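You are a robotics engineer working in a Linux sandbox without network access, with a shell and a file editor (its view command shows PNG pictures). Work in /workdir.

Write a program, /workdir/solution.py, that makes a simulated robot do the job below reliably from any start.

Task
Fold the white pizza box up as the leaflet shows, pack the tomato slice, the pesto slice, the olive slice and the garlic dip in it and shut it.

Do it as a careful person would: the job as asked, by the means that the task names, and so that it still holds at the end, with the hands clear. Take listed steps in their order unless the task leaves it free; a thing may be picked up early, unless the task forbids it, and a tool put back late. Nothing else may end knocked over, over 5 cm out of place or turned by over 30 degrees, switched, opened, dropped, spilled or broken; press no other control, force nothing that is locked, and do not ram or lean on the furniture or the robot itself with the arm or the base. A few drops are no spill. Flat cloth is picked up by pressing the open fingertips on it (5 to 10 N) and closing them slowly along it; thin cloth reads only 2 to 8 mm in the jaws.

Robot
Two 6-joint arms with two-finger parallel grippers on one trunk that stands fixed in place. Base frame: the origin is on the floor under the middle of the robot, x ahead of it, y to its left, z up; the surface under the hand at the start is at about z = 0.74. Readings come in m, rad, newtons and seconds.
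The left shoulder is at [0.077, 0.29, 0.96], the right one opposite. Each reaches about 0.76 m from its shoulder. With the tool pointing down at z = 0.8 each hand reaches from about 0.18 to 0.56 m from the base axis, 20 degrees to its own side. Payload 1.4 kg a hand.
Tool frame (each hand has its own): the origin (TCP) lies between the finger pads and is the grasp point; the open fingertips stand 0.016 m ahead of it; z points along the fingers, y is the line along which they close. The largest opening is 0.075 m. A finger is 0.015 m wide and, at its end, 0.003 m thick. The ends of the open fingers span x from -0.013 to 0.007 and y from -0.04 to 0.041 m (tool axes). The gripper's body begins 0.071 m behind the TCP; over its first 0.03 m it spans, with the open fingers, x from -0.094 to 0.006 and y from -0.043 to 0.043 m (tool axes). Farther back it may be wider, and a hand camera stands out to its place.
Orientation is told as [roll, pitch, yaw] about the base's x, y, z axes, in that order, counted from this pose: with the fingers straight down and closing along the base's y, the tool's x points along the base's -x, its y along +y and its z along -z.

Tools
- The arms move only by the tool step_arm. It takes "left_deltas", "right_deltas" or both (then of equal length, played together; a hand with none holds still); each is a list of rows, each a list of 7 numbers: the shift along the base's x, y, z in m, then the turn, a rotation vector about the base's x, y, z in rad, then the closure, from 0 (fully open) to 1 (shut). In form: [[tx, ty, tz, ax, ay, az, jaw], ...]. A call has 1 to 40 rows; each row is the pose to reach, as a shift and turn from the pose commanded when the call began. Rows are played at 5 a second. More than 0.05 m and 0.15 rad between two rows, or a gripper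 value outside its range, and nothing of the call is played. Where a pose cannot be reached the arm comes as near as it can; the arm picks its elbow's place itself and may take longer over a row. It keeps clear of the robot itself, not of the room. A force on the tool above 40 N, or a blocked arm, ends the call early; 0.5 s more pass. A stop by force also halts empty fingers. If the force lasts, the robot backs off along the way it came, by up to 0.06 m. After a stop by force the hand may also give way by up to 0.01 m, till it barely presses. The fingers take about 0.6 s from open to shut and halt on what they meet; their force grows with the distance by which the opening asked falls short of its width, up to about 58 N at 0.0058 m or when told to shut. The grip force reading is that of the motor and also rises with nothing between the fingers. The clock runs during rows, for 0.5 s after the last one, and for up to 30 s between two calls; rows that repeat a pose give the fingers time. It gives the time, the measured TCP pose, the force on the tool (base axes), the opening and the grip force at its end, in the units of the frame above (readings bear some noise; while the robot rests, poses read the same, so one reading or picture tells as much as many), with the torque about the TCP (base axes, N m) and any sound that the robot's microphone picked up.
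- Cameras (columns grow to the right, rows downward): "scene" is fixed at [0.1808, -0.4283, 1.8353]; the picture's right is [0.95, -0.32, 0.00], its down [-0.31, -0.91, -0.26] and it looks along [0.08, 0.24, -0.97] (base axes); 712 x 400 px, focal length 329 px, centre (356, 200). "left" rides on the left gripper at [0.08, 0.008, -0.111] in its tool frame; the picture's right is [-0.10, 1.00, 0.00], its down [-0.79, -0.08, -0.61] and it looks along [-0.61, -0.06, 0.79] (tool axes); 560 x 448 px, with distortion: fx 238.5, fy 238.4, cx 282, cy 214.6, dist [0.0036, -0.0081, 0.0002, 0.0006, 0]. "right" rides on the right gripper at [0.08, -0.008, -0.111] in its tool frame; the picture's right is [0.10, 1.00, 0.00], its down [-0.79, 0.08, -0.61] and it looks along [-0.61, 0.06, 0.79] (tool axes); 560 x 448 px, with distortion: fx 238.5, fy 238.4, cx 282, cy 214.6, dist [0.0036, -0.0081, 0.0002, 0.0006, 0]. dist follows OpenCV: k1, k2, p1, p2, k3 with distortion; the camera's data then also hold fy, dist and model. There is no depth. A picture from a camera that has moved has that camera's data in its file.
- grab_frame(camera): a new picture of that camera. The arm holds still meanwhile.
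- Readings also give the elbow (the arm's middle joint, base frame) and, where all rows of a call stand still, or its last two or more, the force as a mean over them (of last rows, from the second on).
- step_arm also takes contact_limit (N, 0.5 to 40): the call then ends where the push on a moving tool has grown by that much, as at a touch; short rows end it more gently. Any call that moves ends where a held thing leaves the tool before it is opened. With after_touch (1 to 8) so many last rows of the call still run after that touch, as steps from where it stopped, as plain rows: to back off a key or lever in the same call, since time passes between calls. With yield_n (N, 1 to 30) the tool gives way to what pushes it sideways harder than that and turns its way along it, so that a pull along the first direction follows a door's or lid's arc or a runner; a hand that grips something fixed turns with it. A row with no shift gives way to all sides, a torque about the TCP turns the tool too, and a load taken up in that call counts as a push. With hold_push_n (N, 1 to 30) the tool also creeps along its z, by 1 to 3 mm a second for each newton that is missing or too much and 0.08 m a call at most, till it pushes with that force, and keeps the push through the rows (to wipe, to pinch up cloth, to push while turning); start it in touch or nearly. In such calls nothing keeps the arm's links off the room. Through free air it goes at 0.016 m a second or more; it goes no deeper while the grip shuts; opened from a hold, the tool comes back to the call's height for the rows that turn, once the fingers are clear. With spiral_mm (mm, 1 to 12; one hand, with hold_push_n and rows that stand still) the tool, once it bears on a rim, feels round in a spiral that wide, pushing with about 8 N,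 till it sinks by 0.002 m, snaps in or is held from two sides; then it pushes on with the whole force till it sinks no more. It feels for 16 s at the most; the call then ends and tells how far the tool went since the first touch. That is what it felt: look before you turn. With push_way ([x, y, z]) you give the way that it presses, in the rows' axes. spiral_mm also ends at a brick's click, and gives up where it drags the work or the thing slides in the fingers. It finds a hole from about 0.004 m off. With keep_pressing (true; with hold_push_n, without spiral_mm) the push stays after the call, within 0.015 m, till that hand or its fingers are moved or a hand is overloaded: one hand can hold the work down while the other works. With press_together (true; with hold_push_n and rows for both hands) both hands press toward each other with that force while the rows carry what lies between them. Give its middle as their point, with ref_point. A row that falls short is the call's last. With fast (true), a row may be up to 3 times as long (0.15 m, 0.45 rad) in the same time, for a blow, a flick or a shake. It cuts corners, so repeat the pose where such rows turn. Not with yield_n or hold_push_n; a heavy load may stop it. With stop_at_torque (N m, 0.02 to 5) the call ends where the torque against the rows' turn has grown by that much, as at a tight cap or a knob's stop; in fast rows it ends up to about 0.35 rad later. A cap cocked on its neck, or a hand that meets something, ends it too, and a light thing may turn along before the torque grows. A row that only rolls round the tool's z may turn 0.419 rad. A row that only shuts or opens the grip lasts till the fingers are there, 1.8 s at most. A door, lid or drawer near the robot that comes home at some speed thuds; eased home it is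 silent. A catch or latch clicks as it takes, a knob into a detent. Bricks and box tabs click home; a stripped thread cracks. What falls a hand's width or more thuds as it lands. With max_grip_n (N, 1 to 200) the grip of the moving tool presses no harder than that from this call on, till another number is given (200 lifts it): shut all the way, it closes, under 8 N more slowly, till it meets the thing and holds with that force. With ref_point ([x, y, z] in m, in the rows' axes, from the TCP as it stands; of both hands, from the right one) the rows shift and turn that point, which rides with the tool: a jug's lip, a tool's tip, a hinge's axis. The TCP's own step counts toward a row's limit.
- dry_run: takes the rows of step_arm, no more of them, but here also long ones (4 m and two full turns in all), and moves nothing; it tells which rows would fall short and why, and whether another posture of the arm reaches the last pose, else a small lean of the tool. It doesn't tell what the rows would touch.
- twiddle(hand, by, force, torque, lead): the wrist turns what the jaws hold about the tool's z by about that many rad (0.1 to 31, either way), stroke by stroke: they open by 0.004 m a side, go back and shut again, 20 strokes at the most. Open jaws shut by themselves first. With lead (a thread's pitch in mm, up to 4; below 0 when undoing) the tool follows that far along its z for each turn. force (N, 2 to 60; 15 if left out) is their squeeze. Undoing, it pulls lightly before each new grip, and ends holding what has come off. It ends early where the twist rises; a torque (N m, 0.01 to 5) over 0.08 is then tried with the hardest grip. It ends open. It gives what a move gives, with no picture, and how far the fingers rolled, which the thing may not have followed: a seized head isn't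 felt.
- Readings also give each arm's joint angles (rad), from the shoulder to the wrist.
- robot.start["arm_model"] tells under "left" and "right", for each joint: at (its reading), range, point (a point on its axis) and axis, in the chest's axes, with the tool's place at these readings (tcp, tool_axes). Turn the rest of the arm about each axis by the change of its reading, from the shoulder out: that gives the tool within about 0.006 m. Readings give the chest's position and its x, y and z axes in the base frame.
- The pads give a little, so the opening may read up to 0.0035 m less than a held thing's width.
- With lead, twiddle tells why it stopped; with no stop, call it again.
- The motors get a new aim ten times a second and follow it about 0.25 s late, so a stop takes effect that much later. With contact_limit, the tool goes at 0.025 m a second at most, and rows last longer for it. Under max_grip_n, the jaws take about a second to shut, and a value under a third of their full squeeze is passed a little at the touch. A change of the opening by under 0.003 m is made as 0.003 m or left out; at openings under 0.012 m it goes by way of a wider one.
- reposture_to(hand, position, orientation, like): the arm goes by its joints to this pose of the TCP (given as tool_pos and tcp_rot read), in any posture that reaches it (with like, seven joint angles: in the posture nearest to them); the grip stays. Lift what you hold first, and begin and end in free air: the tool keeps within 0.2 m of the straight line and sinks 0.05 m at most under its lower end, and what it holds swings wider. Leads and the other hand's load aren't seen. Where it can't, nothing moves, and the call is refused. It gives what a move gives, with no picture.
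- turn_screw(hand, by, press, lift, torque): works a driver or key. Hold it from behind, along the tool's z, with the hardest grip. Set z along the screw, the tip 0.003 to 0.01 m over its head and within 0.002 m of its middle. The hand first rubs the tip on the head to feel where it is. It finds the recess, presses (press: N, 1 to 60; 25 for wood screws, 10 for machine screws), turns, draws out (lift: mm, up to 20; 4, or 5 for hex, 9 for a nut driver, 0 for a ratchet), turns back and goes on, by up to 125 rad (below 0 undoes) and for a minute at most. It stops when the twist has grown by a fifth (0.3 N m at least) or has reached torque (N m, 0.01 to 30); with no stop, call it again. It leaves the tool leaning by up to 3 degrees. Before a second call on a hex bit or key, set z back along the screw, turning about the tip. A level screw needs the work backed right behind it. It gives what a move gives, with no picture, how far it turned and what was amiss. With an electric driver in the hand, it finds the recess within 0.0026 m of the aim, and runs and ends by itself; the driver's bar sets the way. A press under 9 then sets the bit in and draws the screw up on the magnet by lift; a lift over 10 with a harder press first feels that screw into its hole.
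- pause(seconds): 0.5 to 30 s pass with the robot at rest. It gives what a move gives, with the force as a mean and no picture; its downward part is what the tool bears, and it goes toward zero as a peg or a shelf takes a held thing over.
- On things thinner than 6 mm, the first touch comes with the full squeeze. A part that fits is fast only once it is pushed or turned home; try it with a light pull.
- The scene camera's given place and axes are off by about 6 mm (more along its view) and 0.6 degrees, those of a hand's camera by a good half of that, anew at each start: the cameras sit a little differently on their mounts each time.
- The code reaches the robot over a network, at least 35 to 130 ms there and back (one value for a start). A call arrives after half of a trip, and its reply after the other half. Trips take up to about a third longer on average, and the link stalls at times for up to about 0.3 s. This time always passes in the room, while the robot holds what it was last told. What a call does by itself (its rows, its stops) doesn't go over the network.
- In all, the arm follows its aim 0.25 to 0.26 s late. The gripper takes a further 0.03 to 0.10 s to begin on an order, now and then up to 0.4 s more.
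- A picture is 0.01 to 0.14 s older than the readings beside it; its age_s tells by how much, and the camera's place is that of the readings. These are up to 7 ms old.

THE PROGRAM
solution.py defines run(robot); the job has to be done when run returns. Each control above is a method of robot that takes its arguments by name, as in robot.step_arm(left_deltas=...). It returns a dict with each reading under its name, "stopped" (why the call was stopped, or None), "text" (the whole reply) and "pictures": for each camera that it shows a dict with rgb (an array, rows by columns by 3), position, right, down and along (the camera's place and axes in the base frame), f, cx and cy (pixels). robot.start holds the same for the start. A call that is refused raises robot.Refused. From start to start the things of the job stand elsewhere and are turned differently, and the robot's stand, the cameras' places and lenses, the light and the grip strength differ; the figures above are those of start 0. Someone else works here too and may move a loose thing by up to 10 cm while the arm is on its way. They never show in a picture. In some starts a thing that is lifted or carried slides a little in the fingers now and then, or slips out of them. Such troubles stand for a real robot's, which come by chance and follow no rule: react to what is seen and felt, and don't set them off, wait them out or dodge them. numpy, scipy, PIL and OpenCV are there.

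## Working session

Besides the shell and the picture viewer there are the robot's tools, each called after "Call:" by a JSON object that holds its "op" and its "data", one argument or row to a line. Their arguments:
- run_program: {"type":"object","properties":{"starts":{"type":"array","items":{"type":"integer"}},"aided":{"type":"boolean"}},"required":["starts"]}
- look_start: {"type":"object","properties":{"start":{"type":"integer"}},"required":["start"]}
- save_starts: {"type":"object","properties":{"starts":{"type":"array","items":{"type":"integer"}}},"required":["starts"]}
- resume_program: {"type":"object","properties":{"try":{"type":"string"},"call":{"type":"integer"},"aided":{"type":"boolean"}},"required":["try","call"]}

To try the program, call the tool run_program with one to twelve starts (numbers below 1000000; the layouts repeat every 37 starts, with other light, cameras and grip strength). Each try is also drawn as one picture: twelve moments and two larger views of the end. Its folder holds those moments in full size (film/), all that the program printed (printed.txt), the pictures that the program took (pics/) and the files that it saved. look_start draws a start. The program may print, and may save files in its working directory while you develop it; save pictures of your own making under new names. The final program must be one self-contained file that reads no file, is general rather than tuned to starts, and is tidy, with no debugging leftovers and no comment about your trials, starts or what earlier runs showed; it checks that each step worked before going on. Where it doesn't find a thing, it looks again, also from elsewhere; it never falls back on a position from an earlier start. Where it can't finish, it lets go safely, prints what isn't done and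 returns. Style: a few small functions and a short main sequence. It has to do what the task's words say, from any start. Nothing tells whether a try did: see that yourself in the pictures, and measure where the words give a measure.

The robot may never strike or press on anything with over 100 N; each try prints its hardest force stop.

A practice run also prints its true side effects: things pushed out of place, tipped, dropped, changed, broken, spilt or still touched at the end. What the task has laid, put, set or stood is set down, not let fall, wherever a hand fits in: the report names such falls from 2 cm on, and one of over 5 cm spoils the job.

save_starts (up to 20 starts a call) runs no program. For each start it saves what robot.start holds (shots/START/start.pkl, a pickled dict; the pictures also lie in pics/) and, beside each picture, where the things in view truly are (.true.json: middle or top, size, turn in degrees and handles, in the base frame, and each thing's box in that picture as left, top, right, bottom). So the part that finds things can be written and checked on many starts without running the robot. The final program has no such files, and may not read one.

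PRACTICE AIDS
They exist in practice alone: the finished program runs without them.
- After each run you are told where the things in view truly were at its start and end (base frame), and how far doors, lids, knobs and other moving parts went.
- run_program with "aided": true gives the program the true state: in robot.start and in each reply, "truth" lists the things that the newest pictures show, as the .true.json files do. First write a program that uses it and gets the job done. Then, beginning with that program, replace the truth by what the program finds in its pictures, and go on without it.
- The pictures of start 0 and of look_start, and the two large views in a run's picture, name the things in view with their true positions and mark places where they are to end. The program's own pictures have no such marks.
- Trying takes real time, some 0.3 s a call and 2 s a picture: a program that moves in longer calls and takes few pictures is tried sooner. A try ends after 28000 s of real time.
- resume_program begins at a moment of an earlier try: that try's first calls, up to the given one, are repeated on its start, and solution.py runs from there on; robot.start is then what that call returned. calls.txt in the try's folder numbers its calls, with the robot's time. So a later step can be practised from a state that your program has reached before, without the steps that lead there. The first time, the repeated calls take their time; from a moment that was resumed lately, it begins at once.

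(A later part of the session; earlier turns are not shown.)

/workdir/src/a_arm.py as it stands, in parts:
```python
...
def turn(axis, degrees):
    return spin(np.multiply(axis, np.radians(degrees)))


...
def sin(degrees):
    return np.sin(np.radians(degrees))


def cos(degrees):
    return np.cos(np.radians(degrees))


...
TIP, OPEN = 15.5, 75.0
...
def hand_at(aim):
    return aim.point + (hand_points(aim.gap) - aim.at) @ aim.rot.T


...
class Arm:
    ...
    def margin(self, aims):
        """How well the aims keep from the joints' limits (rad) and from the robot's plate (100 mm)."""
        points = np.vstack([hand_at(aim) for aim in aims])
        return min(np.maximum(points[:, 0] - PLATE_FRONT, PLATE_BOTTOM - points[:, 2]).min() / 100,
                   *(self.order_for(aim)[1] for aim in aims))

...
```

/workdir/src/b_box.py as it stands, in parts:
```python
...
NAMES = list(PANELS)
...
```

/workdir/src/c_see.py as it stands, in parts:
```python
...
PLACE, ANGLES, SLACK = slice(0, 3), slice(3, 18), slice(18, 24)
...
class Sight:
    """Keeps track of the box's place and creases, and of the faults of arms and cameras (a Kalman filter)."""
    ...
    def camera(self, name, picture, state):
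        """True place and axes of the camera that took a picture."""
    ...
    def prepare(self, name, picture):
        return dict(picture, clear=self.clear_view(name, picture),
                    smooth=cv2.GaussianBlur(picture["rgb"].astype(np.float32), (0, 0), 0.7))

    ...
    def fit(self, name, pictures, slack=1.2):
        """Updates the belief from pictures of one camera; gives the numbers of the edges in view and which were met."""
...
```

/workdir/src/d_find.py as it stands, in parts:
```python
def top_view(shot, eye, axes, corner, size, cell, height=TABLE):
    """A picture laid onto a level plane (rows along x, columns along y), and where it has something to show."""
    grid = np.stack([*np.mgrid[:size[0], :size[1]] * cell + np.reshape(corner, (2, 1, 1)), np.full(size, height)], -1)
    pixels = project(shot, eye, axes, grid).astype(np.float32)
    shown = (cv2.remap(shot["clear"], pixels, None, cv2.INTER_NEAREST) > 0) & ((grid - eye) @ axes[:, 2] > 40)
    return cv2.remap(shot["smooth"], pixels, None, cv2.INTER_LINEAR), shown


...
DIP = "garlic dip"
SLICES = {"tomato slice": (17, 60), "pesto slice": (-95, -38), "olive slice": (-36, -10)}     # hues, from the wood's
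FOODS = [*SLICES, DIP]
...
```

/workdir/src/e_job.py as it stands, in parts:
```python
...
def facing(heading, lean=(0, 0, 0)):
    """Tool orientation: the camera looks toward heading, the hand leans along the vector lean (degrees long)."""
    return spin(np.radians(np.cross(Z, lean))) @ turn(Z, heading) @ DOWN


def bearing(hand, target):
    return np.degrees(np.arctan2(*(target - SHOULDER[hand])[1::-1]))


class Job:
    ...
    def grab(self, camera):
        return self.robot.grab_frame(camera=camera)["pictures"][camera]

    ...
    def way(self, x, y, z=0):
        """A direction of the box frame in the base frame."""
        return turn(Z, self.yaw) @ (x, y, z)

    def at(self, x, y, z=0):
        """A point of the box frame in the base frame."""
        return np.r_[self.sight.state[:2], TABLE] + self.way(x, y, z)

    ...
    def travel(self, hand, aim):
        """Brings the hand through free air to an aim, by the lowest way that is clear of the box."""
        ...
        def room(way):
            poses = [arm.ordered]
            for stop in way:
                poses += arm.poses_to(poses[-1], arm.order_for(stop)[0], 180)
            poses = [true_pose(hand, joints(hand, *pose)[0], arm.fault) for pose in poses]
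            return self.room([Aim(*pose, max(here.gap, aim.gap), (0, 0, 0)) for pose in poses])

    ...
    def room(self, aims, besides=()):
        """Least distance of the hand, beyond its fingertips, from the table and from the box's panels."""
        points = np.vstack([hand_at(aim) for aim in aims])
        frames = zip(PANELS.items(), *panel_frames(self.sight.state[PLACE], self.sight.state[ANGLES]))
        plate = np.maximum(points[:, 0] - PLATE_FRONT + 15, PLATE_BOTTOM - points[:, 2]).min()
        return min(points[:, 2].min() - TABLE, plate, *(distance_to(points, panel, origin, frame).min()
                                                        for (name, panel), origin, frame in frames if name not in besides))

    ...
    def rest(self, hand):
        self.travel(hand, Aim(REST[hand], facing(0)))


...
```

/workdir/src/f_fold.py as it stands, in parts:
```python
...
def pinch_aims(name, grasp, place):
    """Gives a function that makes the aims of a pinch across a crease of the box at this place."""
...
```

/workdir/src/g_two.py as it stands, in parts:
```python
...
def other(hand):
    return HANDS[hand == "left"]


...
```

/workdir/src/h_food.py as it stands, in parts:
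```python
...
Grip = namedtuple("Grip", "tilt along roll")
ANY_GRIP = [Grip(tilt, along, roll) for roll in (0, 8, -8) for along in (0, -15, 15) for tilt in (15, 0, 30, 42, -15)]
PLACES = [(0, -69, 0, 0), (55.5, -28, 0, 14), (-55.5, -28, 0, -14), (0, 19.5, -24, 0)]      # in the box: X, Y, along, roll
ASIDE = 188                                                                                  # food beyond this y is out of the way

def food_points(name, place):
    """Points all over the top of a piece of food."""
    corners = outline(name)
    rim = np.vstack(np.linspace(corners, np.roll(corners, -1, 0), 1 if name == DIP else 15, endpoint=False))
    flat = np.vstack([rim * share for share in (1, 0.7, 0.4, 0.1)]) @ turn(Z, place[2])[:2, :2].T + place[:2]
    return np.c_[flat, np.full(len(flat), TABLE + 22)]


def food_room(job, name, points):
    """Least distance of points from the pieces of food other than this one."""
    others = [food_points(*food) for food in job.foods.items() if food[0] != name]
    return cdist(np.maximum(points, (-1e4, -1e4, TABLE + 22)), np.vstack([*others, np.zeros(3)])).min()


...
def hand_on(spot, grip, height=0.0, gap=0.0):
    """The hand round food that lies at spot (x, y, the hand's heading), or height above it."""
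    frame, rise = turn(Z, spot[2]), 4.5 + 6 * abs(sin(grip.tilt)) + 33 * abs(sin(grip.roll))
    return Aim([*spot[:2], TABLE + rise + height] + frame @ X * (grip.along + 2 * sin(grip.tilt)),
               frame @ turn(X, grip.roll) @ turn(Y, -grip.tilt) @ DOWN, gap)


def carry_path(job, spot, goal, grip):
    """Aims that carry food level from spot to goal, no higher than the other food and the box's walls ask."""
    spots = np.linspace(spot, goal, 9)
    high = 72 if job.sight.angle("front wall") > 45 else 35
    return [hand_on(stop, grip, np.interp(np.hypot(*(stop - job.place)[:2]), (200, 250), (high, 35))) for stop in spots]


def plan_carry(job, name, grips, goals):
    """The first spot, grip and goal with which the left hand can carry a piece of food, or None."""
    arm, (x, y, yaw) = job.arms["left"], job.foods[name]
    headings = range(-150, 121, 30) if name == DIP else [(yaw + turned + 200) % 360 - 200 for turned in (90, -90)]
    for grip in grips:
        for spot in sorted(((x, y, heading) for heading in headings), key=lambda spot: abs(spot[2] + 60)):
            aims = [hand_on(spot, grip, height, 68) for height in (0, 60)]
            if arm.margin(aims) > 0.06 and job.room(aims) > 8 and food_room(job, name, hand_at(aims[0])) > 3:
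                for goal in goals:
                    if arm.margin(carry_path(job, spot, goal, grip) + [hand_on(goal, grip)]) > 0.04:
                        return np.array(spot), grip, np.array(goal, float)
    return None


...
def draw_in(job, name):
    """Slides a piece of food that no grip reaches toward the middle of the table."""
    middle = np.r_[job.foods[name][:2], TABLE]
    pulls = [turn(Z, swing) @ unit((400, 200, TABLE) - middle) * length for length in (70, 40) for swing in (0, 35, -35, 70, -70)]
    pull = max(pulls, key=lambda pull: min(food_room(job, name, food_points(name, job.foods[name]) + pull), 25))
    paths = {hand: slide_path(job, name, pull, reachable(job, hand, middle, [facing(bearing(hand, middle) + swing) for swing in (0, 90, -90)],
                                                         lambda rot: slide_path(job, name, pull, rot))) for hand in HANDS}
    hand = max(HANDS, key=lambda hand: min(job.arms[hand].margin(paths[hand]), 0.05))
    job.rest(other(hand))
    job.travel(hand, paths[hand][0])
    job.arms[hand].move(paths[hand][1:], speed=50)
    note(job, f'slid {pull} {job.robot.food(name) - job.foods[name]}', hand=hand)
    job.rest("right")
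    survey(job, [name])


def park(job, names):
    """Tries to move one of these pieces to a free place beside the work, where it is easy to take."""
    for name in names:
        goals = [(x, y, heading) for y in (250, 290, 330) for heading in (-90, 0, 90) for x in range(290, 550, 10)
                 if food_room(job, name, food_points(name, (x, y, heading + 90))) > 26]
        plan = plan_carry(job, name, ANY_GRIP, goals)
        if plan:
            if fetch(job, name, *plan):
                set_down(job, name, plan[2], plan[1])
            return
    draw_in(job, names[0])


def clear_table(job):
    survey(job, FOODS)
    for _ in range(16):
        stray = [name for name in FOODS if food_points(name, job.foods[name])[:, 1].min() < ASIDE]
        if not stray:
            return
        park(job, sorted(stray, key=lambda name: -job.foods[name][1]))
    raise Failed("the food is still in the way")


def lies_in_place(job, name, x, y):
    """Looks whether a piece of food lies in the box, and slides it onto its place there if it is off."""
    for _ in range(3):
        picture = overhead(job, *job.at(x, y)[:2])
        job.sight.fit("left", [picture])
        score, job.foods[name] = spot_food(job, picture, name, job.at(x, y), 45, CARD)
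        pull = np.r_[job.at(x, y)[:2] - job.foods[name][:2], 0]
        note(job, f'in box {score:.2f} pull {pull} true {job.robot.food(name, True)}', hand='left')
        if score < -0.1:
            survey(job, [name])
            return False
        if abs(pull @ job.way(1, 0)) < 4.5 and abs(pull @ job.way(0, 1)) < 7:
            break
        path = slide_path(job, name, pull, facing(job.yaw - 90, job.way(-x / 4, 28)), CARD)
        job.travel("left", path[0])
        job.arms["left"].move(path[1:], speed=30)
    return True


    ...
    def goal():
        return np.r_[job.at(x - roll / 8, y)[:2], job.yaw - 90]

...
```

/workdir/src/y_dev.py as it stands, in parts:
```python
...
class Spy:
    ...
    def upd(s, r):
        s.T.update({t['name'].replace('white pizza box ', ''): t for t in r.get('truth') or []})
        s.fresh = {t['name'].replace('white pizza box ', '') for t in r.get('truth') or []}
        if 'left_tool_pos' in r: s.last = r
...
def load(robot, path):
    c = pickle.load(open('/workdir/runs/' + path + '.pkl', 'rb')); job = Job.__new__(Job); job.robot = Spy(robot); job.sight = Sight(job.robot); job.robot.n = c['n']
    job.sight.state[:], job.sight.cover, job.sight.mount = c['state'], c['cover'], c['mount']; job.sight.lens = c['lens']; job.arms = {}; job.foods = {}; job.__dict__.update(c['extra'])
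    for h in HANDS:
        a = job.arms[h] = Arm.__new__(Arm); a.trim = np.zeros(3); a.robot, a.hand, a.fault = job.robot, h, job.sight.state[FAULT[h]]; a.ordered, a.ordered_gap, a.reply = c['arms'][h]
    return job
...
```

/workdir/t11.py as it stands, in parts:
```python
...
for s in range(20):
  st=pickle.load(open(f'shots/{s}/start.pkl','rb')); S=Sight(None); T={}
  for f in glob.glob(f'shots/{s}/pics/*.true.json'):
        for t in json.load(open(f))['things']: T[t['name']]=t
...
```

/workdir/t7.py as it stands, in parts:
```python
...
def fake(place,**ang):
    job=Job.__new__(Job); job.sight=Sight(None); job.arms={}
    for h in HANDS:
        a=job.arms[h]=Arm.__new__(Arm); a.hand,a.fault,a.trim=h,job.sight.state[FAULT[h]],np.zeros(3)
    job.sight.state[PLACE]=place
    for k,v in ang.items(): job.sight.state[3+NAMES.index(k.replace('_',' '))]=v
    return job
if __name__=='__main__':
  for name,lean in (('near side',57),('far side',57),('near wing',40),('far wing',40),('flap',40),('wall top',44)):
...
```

```bash
cd /workdir; for r in 046; do echo "== $r"; sed -n '/^def run(robot)/,$p' runs/${r}_start8/solution.py; done; cut -c1-130 runs/046_start8/printed.txt | head -40; diff <(sed -n '/^def nudge/,/^SQ/p' runs/047_start8/solution.py) <(sed -n '/^def nudge/,/^SQ/p' src/f_fold.py)
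```

```text
== 046
def run(robot):
    job=load(robot,'031_start8/ck_drag'); cheat(job)
    for k in range(2):
      for n,L in (('near side',53.5),('far side',53.5),('wall top',57.5),('flap',45),('near wing',45),('far wing',45)):
        try:
            nudge(job,n,L,job.sight.angle(n)+(job.sight.angle('inner wall')*.9 if n=='wall top' else 0),128); job.look('right')
        except Failed as e: print(e)
      print(job.robot.angles())
    save(job,'two')
0 1 0 0.44 12.42 near side a=18 e [1.5 1.8 2.5] due 68 | 0.2 gap 67/8 F-8,1,24 box369,-149,5 
      top 39/57 miss [-5. -1.  1.] | 38.7 gap 60/4 F-4,0,18 box372,-149,5 
0 1 0 0.27 12.42 far side a=18 e [2.8 2.7 3.7] due 68 | 0.6 gap 68/8 F5,1,22 box373,-148,4 
      top 40/57 miss [-0.  0. -1.] | 14.3 gap 59/0 F7,1,17 box371,-149,5 
0 1 0 0.3 12.23 wall top a=14 e [2.1 2.4 3.2] due 68 | 0.9 gap 67/13 F1,5,22 box371,-148,5 
      top 37/58 miss [ 3.  2. -2.] | 17.7 gap 61/7 F-2,6,19 box371,-148,5 
0 -1 0 0.45 12.6 flap a=26 e [1.7 2.3 3.2] due 68 | 0.1 gap 66/16 F0,-2,20 box371,-150,5 
      top 46/54 miss [ 1. -3. -1.] | 44.1 gap 56/5 F-1,-6,14 box371,-147,5 
0 -1 0 0.39 12.42 near wing a=26 e [1.8 1.7 2.8] due 68 | 0.4 gap 67/8 F-4,-2,18 box370,-145,4 
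      top 46/54 miss [-5.  0. -1.] | 18.8 gap 55/0 F-5,1,18 box371,-145,5 
0 1 0 0.36 12.7 far wing a=26 e [2.6 2.6 3.7] due 68 | 0.6 gap 68/14 F5,0,21 box371,-145,5 
      top 48/55 miss [ 1. -2. -1.] | 45.9 gap 59/7 F6,-1,20 box371,-145,5 
{'flap': 19, 'far side': 14, 'far wing': 19, 'near side': 15, 'near wing': 19}
0 1 0 0.24 10.64 near side a=19 e [-0.8 -0.6] due 68 | 16.2 gap 68/12 F-6,1,18 box370,-145,4 
   ! 134 stopped in row 14 (right hand): the held thing left the tool
      top 67/52 miss [-9. -1.  6.] | 27.3 gap 50/0 F0,0,0 box384,-145,3 
0 1 0 0.26 10.64 (resync [ 6.2  2.9 -4.6]) far side a=19 e [0.3 1.4] due 68 | 14.8 gap 68/13 F4,1,21 box385,-145,3 
   ! 142 stopped in row 15 (right hand): the held thing left the tool
      top 66/52 miss [10.  2.  6.] | 27.1 gap 53/0 F1,0,1 box372,-148,4 
0 1 0 0.29 10.59 (resync [-8.2 -2.9 -8.1]) wall top a=14 e [-0.   0.9] due 68 | 3.0 gap 68/12 F-1,3,21 box370,-148,4 
      top 54/56 miss [ 2.  1. -1.] | 15.9 gap 56/5 F0,7,16 box370,-152,4 
0 -1 0 0.47 10.37 flap a=28 e [-0.9  0.5] due 68 | 19.4 gap 66/10 F1,-4,18 box370,-153,4 
   ! 158 stopped in row 14 (right hand): the held thing left the tool
      top 79/44 miss [ 3. -9.  3.] | 35.0 gap 43/0 F0,0,0 box369,-136,4 
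0 1 0 0.24 10.87 (resync [-2.5  6.8 -5.1]) near wing a=28 e [-0.8 -0. ] due 68 | 19.7 gap 69/14 F-4,1,23 box368,-133,4 
   ! 166 stopped in row 16 (right hand): the held thing left the tool
      top 82/45 miss [-8.  1.  4.] | 37.3 gap 46/0 F-2,1,2 box375,-128,6 
0 1 0 0.35 10.96 (resync [ 5.5  0.6 -4.2]) far wing a=28 e [0.  1.1] due 68 | 19.7 gap 69/14 F6,0,21 box376,-128,6 
      top 83/45 miss [ 1. -2. -2.] | 70.1 gap 45/6 F4,-1,16 box373,-126,5 
{'flap': 35, 'far side': 27, 'far wing': 38, 'near side': 27, 'near wing': 37}
CHECKPOINT two call 176
9c9,10
<                                                aim(anchor, roll, 55, 0, press), aim(anchor, roll, 15 if steep else 55, 0, press)])
---
>                                                aim(anchor, roll, 55, 0, press), aim(anchor, roll, 15 if steep else 55, 0, press)],
>                        (-50, -25, 0, 25, 50) if "side" in name else (-25, 0, 20))
20c21
<     arm.move([aim(anchor, start, 71 if wide > 71 else gap, level, press)] + [aim(anchor, start, gap, level, press, 8)] * 3, max_grip_n=SQ)
---
>     arm.move([aim(anchor, start, 71 if wide > 71 else gap, level, press)] + [aim(anchor, start, gap, level, press, 8 if fold < 8 else 5)] * 3, max_grip_n=SQ)
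22c23
<     inside, path = anchor + arm.gap - gap, []
---
>     inside, path = anchor + (arm.gap - gap) * (not steep), []
```

```bash
cd /workdir; sed -i 's/if score < -0.1:/if score < -0.25:/' src/h_food.py; cat > t15.py <<'E'
from t7 import *
import json,time,sys
np.set_printoptions(precision=0,suppress=True,linewidth=170)
def note(*a,**k): pass
rng=np.random.default_rng(1)
def layouts():
  for s in range(20):
    T={}
    for f in glob.glob(f'shots/{s}/pics/*.true.json'):
        for t in json.load(open(f))['things']: T[t['name']]=t
    b=T['white pizza box']
    yield s,np.array([b['centre'][0]*1e3,b['centre'][1]*1e3,b['yaw']%360-180]),{n:np.array([T[n]['centre'][0]*1e3,T[n]['centre'][1]*1e3,T[n]['yaw']%180]) for n in FOODS}
def survey(job,names): pass
def fetch(job,name,spot,grip,goal): log.append('%s%s'%(name[:3],tuple(grip) if grip!=ANY_GRIP[0] else '')); return True
def set_down(job,name,goal,grip,level=0): job.foods[name]=goal+(0,0,90); log[-1]+='>%d,%d'%tuple(goal[:2])
_sp=slide_path
def slide_path(job,name,pull,rot,level=0): job.last=name,pull; return _sp(job,name,pull,rot,level)
class FA(Arm):
    def move(s,aims,**k):
        log.append('SLIDE %s %s %.2f'%(s.job.last[0][:3],s.hand,s.margin(aims))); s.job.foods[s.job.last[0]]=s.job.foods[s.job.last[0]]+s.job.last[1]*.9
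class R:
    def food(s,n): return 0
if __name__=='__main__':
 for s,place,foods in layouts():
  for rep in range(int(sys.argv[1])):
    t0=time.time(); job=fake(place); job.robot=R(); job.foods={n:p+(0,0,rng.uniform(0,180)*(rep>0)) for n,p in foods.items()}; log=[]
    if min(food_room(job,n,food_points(n,p)) for n,p in job.foods.items())<12: continue
    for a in job.arms.values(): a.__class__=FA; a.job=job
    job.rest=job.travel=lambda *a:None
    try:
        clear_table(job); log.append('|')
        job.sight.state[PLACE]=375,-95,4
        for k,v in dict(far_side=89,near_side=89,front_wall=90,wall_top=88,inner_wall=92,far_front_ear=90,near_front_ear=90,far_back_ear=88,near_back_ear=88,back_wall=21,far_wing=87,near_wing=87,flap=80).items(): job.sight.state[3+NAMES.index(k.replace('_',' '))]=v
        for n,(x,y,al,ro) in zip([DIP,*SLICES],PLACES):
            for _ in range(5):
                if plan_carry(job,n,[Grip(t,al,0) for t in (30,25,34)],[np.r_[job.at(x,y)[:2],job.yaw-90]]): del job.foods[n]; break
                park(job,[n])
            else: log.append('FAILPACK '+n)
    except Failed as e: log.append('FAIL %s'%e)
    if int(sys.argv[1])==1 or any('FAIL' in l or ' -0.' in l for l in log) or len(log)>8: print(s,*log,'%.0fs'%(time.time()-t0))
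E
python3 t15.py 1
```

```text
Traceback (most recent call last):
  File "/workdir/t15.py", line 31, in <module>
    clear_table(job); log.append('|')
    ~~~~~~~~~~~^^^^^
  File "<string>", line 1326, in clear_table
  File "<string>", line 1210, in survey
  File "<string>", line 1202, in overhead
  File "<string>", line 716, in snap
  File "<string>", line 691, in grab
AttributeError: 'R' object has no attribute 'grab_frame'
```

```bash
cd /workdir; sed -i "s/^class FA(Arm):/import t7\nfor k in ('note','survey','fetch','set_down','slide_path'): setattr(t7,k,globals()[k])\nclass FA(Arm):/" t15.py; nproc; python3 t15.py 1
```

```text
2
0 oli>430,250 SLIDE tom right -0.08 tom>510,250 | SLIDE pes left -0.02 pes(-15, 0, 0)>290,250 1s
1 oli>370,250 tom(-15, 0, 0)>290,250 | 0s
2 tom(-15, 0, 0)>490,250 SLIDE oli left 0.46 SLIDE oli left 0.72 SLIDE oli left 0.51 SLIDE oli left 0.71 SLIDE oli left 0.51 SLIDE oli left 0.71 SLIDE oli left 0.51 SLIDE oli left 0.71 SLIDE oli left 0.51 SLIDE oli left 0.71 SLIDE oli left 0.51 SLIDE oli left 0.71 SLIDE oli left 0.51 SLIDE oli left 0.71 SLIDE oli left 0.51 FAIL the food is still in the way 8s
3 pes>430,250 tom>510,250 | oli>290,250 0s
4 gar>290,250 oli(30, 0, 0)>510,250 SLIDE tom left 0.33 SLIDE tom left 0.43 SLIDE tom left 0.53 SLIDE tom left 0.55 SLIDE tom left 0.70 SLIDE tom left 0.46 SLIDE tom left 0.66 SLIDE tom left 0.44 SLIDE tom left 0.65 SLIDE tom left 0.44 SLIDE tom left 0.65 SLIDE tom left 0.44 SLIDE tom left 0.65 SLIDE tom left 0.44 FAIL the food is still in the way 7s
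5 gar>290,250 | oli(0, 0, 8)>290,250 0s
6 oli>490,250 tom(0, 0, 0)>300,250 | tom(0, 0, 0)>350,250 pes(-15, 0, 0)>290,250 1s
7 pes>290,250 tom>370,250 oli(30, 0, 0)>450,250 gar>530,250 | 1s
8 oli>510,250 pes>290,250 | 0s
9 oli(42, 0, 0)>290,250 gar>530,250 tom>400,330 | 0s
10 oli>420,250 pes>290,250 tom>500,250 SLIDE gar left 0.08 SLIDE gar left 0.29 SLIDE gar left 0.51 SLIDE gar left 0.53 SLIDE gar left 0.35 SLIDE gar left 0.56 SLIDE gar left 0.51 SLIDE gar left 0.50 SLIDE gar left 0.50 SLIDE gar left 0.50 SLIDE gar left 0.50 SLIDE gar left 0.50 SLIDE gar left 0.50 FAIL the food is still in the way 15s
11 pes>290,250 gar(30, 0, 0)>500,250 SLIDE oli left 0.38 SLIDE oli left 0.57 SLIDE oli left 0.63 SLIDE oli left 0.64 SLIDE oli left 0.42 SLIDE oli left 0.64 SLIDE oli left 0.57 SLIDE oli left 0.70 SLIDE oli left 0.50 SLIDE oli left 0.62 SLIDE oli left 0.71 SLIDE oli left 0.48 SLIDE oli left 0.64 SLIDE oli left 0.70 FAIL the food is still in the way 7s
12 oli>410,250 tom>520,250 | 0s
13 oli(42, 0, 0)>460,250 tom>290,250 | 0s
14 tom>290,250 gar>370,250 pes(42, 0, 0)>450,250 SLIDE oli left 0.39 oli(15, 0, 8)>530,250 | 1s
15 gar>400,250 pes>480,250 oli>290,330 | tom(-15, 0, 0)>370,250 1s
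16 tom>460,250 oli(30, 0, 0)>540,250 | 0s
17 oli>420,250 tom>500,250 SLIDE gar left 0.59 SLIDE gar left 0.71 SLIDE gar left 0.49 SLIDE gar left 0.57 SLIDE gar left 0.49 SLIDE gar left 0.55 SLIDE gar left 0.48 SLIDE gar left 0.54 SLIDE gar left 0.48 SLIDE gar left 0.54 SLIDE gar left 0.48 SLIDE gar left 0.54 SLIDE gar left 0.48 SLIDE gar left 0.54 FAIL the food is still in the way 17s
18 pes(-15, 15, 0)>470,250 gar>370,330 SLIDE tom left 0.33 SLIDE tom left 0.57 SLIDE tom left 0.46 SLIDE tom left 0.56 SLIDE tom left 0.43 SLIDE tom left 0.56 SLIDE tom left 0.42 SLIDE tom left 0.56 SLIDE tom left 0.41 SLIDE tom left 0.56 SLIDE tom left 0.40 SLIDE tom left 0.56 SLIDE tom left 0.40 SLIDE tom left 0.56 FAIL the food is still in the way 6s
19 oli(42, 0, -8)>290,250 gar>370,250 | 0s
```

```bash
cd /workdir; python3 - <<'E'
p='/workdir/src/h_food.py'; s=open(p).read()
i=s.index("def plan_carry("); j=s.index("def fetch(")
s=s[:i]+'''def grasps(job, name, grips):
    """The spots and grips at which the left hand can take a piece of food."""
    x, y, yaw = job.foods[name]
    headings = range(-150, 121, 30) if name == DIP else [(yaw + turned + 200) % 360 - 200 for turned in (90, -90)]
    for grip in grips:
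        for heading in sorted(headings, key=lambda heading: abs(heading + 60)):
            aims = [hand_on((x, y, heading), grip, height, gap) for height, gap in ((0, 68), (60, OPEN))]
            if job.arms["left"].margin(aims) > 0.06 and job.room(aims) > 8 and food_room(job, name, hand_at(aims[0])) > 3:
                yield (x, y, heading), grip


def plan_carry(job, name, grips, goals):
    """The first spot, grip and goal with which the left hand can carry a piece of food, or None."""
    return next(((spot, grip, np.array(goal, float)) for spot, grip in grasps(job, name, grips) for goal in goals
                 if job.arms["left"].margin(carry_path(job, spot, goal, grip) + [hand_on(goal, grip)]) > 0.04), None)


'''+s[j:]
i=s.index("    paths = {hand: slide_path"); j=s.index("    note(job, f'slid")
s=s[:i]+'''    leans = [turn(Z, way) @ X * lean for lean in (10, 22, 34, 44) for way in range(0, 360, 30)]
    ways = [(hand, slide_path(job, name, pull, facing(bearing(hand, middle) + swing, lean)))
            for hand in HANDS for lean in leans for swing in (0, 60, -60)]
    hand, path = max(ways, key=lambda way: min(job.arms[way[0]].margin(way[1][::2]), job.room(way[1][2:6:3]) / 100, 0.08))
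    job.rest(other(hand))
    job.travel(hand, path[0])
    job.arms[hand].move(path[1:], speed=50)
'''+s[j:]
i=s.index("def park("); j=s.index("def clear_table(")
s=s[:i]+'''def park(job, names):
    """One step toward getting these pieces into the row beside the work, where they are easy to take."""
    if not any(any(grasps(job, name, ANY_GRIP)) for name in names):
        return draw_in(job, names[0])
    untidy = [name for name, place in job.foods.items() if place[1] > ASIDE and cdist([place[:2]], ROW[:, :2]).min() > 9]
    anywhere = [(x, y, heading) for y in (250, 290, 330) for heading in (-80, 0) for x in range(300, 560, 20)]
    for pieces, places in ((names, ROW), (untidy, ROW), (names, anywhere), (untidy, anywhere[::-1])):
        for name in pieces:
            goals = [goal for goal in places if food_room(job, name, food_points(name, np.add(goal, (0, 0, 90)))) > 20]
            plan = plan_carry(job, name, ANY_GRIP, goals)
            if plan:
                return fetch(job, name, *plan) and set_down(job, name, plan[2], plan[1])
    draw_in(job, names[0])


'''+s[j:]
s=s.replace("ASIDE = 188 ","ROW = np.array([(310, 252, -78), (389, 252, -78), (468, 252, -78), (547, 252, -78)])\nASIDE = 182 ")
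open(p,'w').write(s)
E
python3 t15.py 1
```

```text
0 oli>468,252 SLIDE tom left 0.35 tom>547,252 | SLIDE pes left 0.19 pes(-15, 0, 0)>310,252 2s
1 oli>389,252 tom(-15, 0, 0)>310,252 | 0s
2 tom(-15, -15, 0)>547,252 pes>310,252 gar>389,252 oli>468,252 | 0s
3 pes>468,252 tom>547,252 | oli>310,252 0s
4 gar>310,252 oli(30, 0, 0)>547,252 pes>389,252 tom>468,252 | 0s
5 gar>310,252 | oli(0, 0, 8)>310,252 0s
6 oli>547,252 gar>310,252 tom>389,252 | pes(-15, 0, 0)>310,252 0s
7 pes>310,252 tom>389,252 oli(30, 0, 0)>468,252 gar>547,252 | 0s
8 oli>547,252 pes>310,252 | 0s
9 oli(42, 0, 0)>310,252 gar>547,252 pes>389,252 tom>468,252 | 0s
10 oli>468,252 pes>310,252 tom>389,252 gar(42, 0, 0)>547,252 | 0s
11 pes>547,252 gar(30, 0, 0)>310,252 tom>389,252 oli>468,252 | 0s
12 pes>310,252 oli>389,252 gar>468,252 tom>547,252 | 0s
13 oli(42, 0, 0)>468,252 pes>310,252 tom>389,252 | 0s
14 tom>310,252 gar>389,252 pes(42, 0, 0)>468,252 SLIDE oli left 0.19 oli(15, 0, 8)>547,252 | 1s
15 gar>389,252 pes>468,252 oli>547,252 | tom(-15, 0, 0)>310,252 0s
16 tom>468,252 oli(30, 0, 0)>547,252 | 0s
17 oli>468,252 tom(0, 0, 0)>547,252 pes(0, 0, 0)>310,252 gar>389,252 | 1s
18 pes(-15, 15, 0)>468,252 tom(0, 0, 0)>547,252 oli>310,252 gar>389,252 | 1s
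19 oli(42, 0, -8)>310,252 pes>468,252 gar>389,252 | 1s
```

```bash
cd /workdir; sed -i 's/p+(0,0,rng.uniform(0,180)\*(rep>0))/p+rng.uniform((-25,-40,0),(40,40,180))*(rep>0)/; s/len(log)>8/len(log)>9/' t15.py; python3 t15.py 14 | cut -c1-260
```

```text
15 gar>468,252 pes(0, 0, 0)>547,252 SLIDE oli left 0.19 SLIDE oli left 0.28 SLIDE oli left 0.41 SLIDE oli left 0.25 SLIDE oli left 0.44 SLIDE oli left 0.18 SLIDE oli left 0.33 SLIDE oli left 0.12 SLIDE oli left 0.28 SLIDE oli left 0.22 SLIDE oli left 0.40 SLID
```

```bash
cd /workdir; python3 - <<'E'
p='/workdir/src/h_food.py'; s=open(p).read()
s=s.replace('''plan[2], plan[1])
    draw_in(job, names[0])''','''plan[2], plan[1])
    draw_in(job, (untidy + names)[0])''')
open(p,'w').write(s)
E
cat > t16.py <<'E'
from t7 import *
def margin(job,name,length,fold,spots):
    anchor=min(length,71-length*cos(fold)); press=18; best=-9
    for along in spots:
      for sense in (1,-1):
        for tilt in range(-30,31,10):
            aim=pinch_aims(name,(along,sense,tilt),job.place)
            aims=[aim(anchor,0,OPEN,80),aim(anchor,0,75,0,press),aim(anchor,37,55,0,press),aim(anchor,37,15 if fold>34 else 55,0,press)]
            m=job.arms['right'].margin(aims)-abs(tilt)/300
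            if m>best: best=m
    return best
for x in (370,385,400):
  print('x',x,'cols y=-100..-400 step 60')
  for yaw in (-28,-14,0,15,32):
    row=''
    for y in range(-100,-401,-60):
        job=fake((x,y,yaw))
        row+=' %5.2f/%5.2f'%tuple(min(margin(job,n,53.5,f,(-50,0,50)) for f in (0,45)) for n in ('near side','far side'))
    print('%4d'%yaw,row)
E
python3 t16.py
```

```text
x 370 cols y=-100..-400 step 60
 -28   0.35/ 0.74  0.39/ 0.72  0.41/ 0.60  0.40/ 0.60  0.36/ 0.57  0.29/ 0.52
 -14   0.26/ 0.66  0.31/ 0.63  0.31/ 0.57  0.31/ 0.57  0.31/ 0.54  0.30/ 0.51
   0   0.15/ 0.62  0.15/ 0.59  0.15/ 0.54  0.15/ 0.54  0.15/ 0.54  0.15/ 0.54
  15   0.27/ 0.43  0.27/ 0.47  0.31/ 0.52  0.32/ 0.54  0.32/ 0.58  0.32/ 0.58
  32   0.15/ 0.35  0.26/ 0.48  0.34/ 0.55  0.39/ 0.59  0.42/ 0.61  0.43/ 0.66
x 385 cols y=-100..-400 step 60
 -28   0.50/ 0.76  0.50/ 0.68  0.50/ 0.65  0.45/ 0.57  0.37/ 0.55  0.31/ 0.48
 -14   0.37/ 0.65  0.40/ 0.63  0.39/ 0.58  0.36/ 0.54  0.31/ 0.51  0.26/ 0.47
   0   0.28/ 0.57  0.30/ 0.54  0.30/ 0.52  0.30/ 0.51  0.30/ 0.51  0.30/ 0.54
  15   0.21/ 0.39  0.25/ 0.43  0.27/ 0.48  0.31/ 0.53  0.37/ 0.55  0.40/ 0.60
  32   0.10/ 0.27  0.26/ 0.43  0.36/ 0.54  0.43/ 0.56  0.49/ 0.61  0.49/ 0.70
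x 400 cols y=-100..-400 step 60
 -28   0.52/ 0.74  0.52/ 0.67  0.52/ 0.65  0.44/ 0.61  0.38/ 0.56  0.30/ 0.44
 -14   0.50/ 0.64  0.49/ 0.62  0.44/ 0.58  0.33/ 0.54  0.28/ 0.47  0.21/ 0.42
   0   0.35/ 0.49  0.31/ 0.48  0.30/ 0.47  0.26/ 0.47  0.27/ 0.47  0.29/ 0.49
  15   0.22/ 0.28  0.20/ 0.38  0.22/ 0.43  0.33/ 0.48  0.38/ 0.57  0.47/ 0.59
  32   0.05/ 0.14  0.23/ 0.39  0.32/ 0.53  0.43/ 0.60  0.51/ 0.62  0.51/ 0.68
```

```bash
cd /workdir; cat > t12.py <<'E'
from t7 import *
import json
ims=[]
for s in (2,5,7,9,10,11,12,13,14,19):
    st=pickle.load(open(f'shots/{s}/start.pkl','rb')); S=Sight(None); p=st['pictures']['scene']
    T={t['name']:t for f in glob.glob(f'shots/{s}/pics/*.true.json') for t in json.load(open(f))['things']}
    b=T['white pizza box']; pl=np.array([b['centre'][0]*1e3,b['centre'][1]*1e3,b['yaw']%360-180])
    S.state[PLACE]=pl; S.cover[PLACE,PLACE]=np.eye(3)*.01; S.fit('scene',[p])
    shot=S.prepare('scene',p); v,sh=top_view(shot,*S.camera('scene',p,S.state),(100,-700),(100,300),3)
    v=np.uint8(v*sh[...,None]).copy()
    for x in (150,200,250,300): v[(x-100)//3,::8]=(0,255,255)
    cv2.putText(v,'%d x%d'%(s,pl[0]),(2,95),0,0.45,(255,0,0),1)
    ims.append(v)
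M=np.vstack([np.hstack(ims[i*4:i*4+4]+[ims[0]*0]*(4-len(ims[i*4:i*4+4]))) for i in range(3)]); cv2.imwrite('v/a.png',M[...,::-1])
E
python3 t12.py
```

```text
(no output)
```

View /workdir/v/a.png

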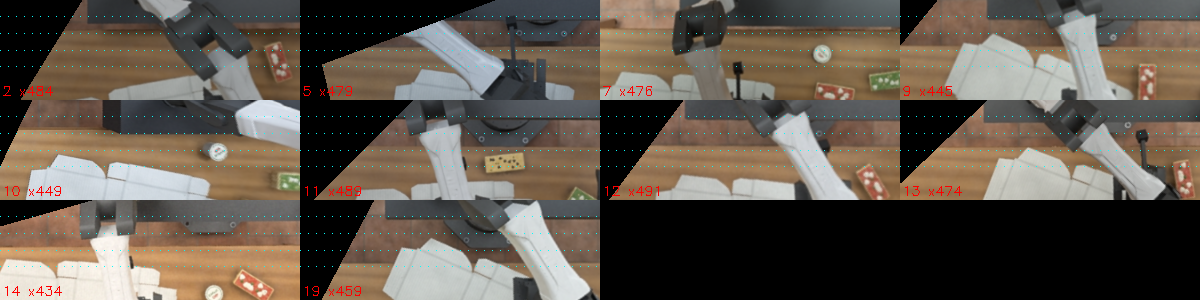

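```bash
cd /workdir; ls runs/*/fit_*.pkl | cut -d/ -f2 | uniq -c | tail -32 | awk '{printf "%s:%s ",$2,$1}'; cat > t17.py <<'E'
from t7 import *
import sys,time
np.set_printoptions(precision=0,suppress=True,linewidth=170)
rng=np.random.default_rng(0)
fs=[f for r in sys.argv[1:] for f in sorted(glob.glob(f'runs/{r}_*/fit_*.pkl'))]
for f in fs:
    name,pics,before,mount,place,true=pickle.load(open(f,'rb'))
    row=f[5:8]+f[-8:-4]+' '+name[:1]+str(len(pics))
    for d in (0,25,60,95):
        S=Sight(None); S.mount=mount; S.state[:],S.cover=before[0].copy(),before[1].copy(); a=rng.uniform(0,360)
        S.state[:2]+=d*np.array([cos(a),sin(a)]); t0=time.time()
        n,m=S.fit(name,pics,slack=4 if len(pics)==1 else 1.2)
        row+=' | %3d %.2f e%3.0f'%(len(n),m.mean(),np.hypot(*(S.state[:2]-place[:2])))
    print(row,'%.1fs'%(time.time()-t0))
E
python3 t17.py 050 060 062 063 064
```

```text
028_start3:17 029_start3:22 030_start3:11 031_start8:25 035_start8:9 036_start8:16 037_start8:16 038_start8:10 039_start8:4 040_start8:1 041_start8:20 042_start8:12 043_start8:1 044_start8:1 045_start8:2 046_start8:12 047_start8:9 048_start8:1 049_start8:2 050_start8:6 051_start8:1 052_start8:1 053_start8:1 057_start8:1 060_start8:4 061_start8:1 062_start8:1 063_start8:4 064_start8:6 050_261 r1 |  92 0.77 e  9 |  79 0.34 e 28 |  82 0.21 e 68 |  84 0.19 e104 0.1s
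050_266 r1 |  73 0.67 e  9 | 142 0.03 e 30 |  91 0.02 e 52 | 101 0.02 e 91 0.1s
050_269 l1 | 174 0.52 e  9 | 166 0.15 e 32 | 202 0.13 e 63 | 223 0.10 e103 0.1s
050_276 r1 | 131 0.72 e  8 | 114 0.15 e 34 | 114 0.26 e 56 | 129 0.02 e101 0.1s
050_279 l1 | 179 0.78 e  8 | 189 0.43 e 12 | 148 0.26 e 60 | 208 0.04 e 89 0.1s
050_289 l1 | 290 0.53 e  8 | 309 0.09 e 32 | 239 0.08 e 53 | 215 0.16 e 88 0.1s
060_290 l1 | 295 0.58 e  8 | 271 0.42 e 17 | 275 0.11 e 69 | 323 0.12 e101 0.1s
060_311 r1 | 119 0.39 e  9 | 167 0.13 e 18 | 164 0.07 e 54 | 166 0.01 e 91 0.1s
060_316 r1 | 135 0.54 e  9 | 119 0.27 e 22 | 183 0.04 e 51 | 149 0.01 e 94 0.1s
060_326 r1 |  78 0.08 e 10 |  92 0.07 e 33 | 154 0.01 e 69 |  85 0.00 e 89 0.1s
062_327 r1 |  83 0.76 e  9 |  83 0.16 e 26 |  91 0.01 e 51 |  69 0.01 e 94 0.1s
063_347 l1 | 137 0.49 e  9 | 152 0.02 e 30 | 121 0.14 e 65 |  94 0.09 e 87 0.1s
063_358 l1 | 119 0.40 e  9 | 116 0.33 e 28 | 167 0.28 e 60 | 124 0.14 e 99 0.1s
063_409 l1 | 145 0.46 e  9 | 109 0.12 e 34 | 150 0.09 e 59 |  97 0.02 e103 0.1s
063_421 l1 | 224 0.39 e  8 | 235 0.26 e 25 | 149 0.28 e 64 | 102 0.03 e104 0.1s
064_430 l1 | 155 0.74 e  8 | 156 0.20 e 30 | 250 0.08 e 68 | 113 0.12 e 87 0.1s
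064_435 l1 | 150 0.75 e  7 | 186 0.20 e 21 | 190 0.05 e 63 | 273 0.05 e102 0.1s
064_438 l1 | 185 0.69 e  7 | 206 0.15 e 31 | 202 0.04 e 54 | 256 0.04 e101 0.1s
064_443 l1 | 180 0.72 e  7 | 231 0.32 e 32 | 198 0.27 e 53 | 204 0.07 e 89 0.1s
064_445 l1 | 124 0.73 e  7 | 139 0.16 e 32 | 164 0.00 e 67 |  80 0.07 e 88 0.1s
064_447 l1 | 218 0.60 e  8 | 171 0.17 e 17 | 144 0.02 e 52 | 197 0.08 e 96 0.1s
```

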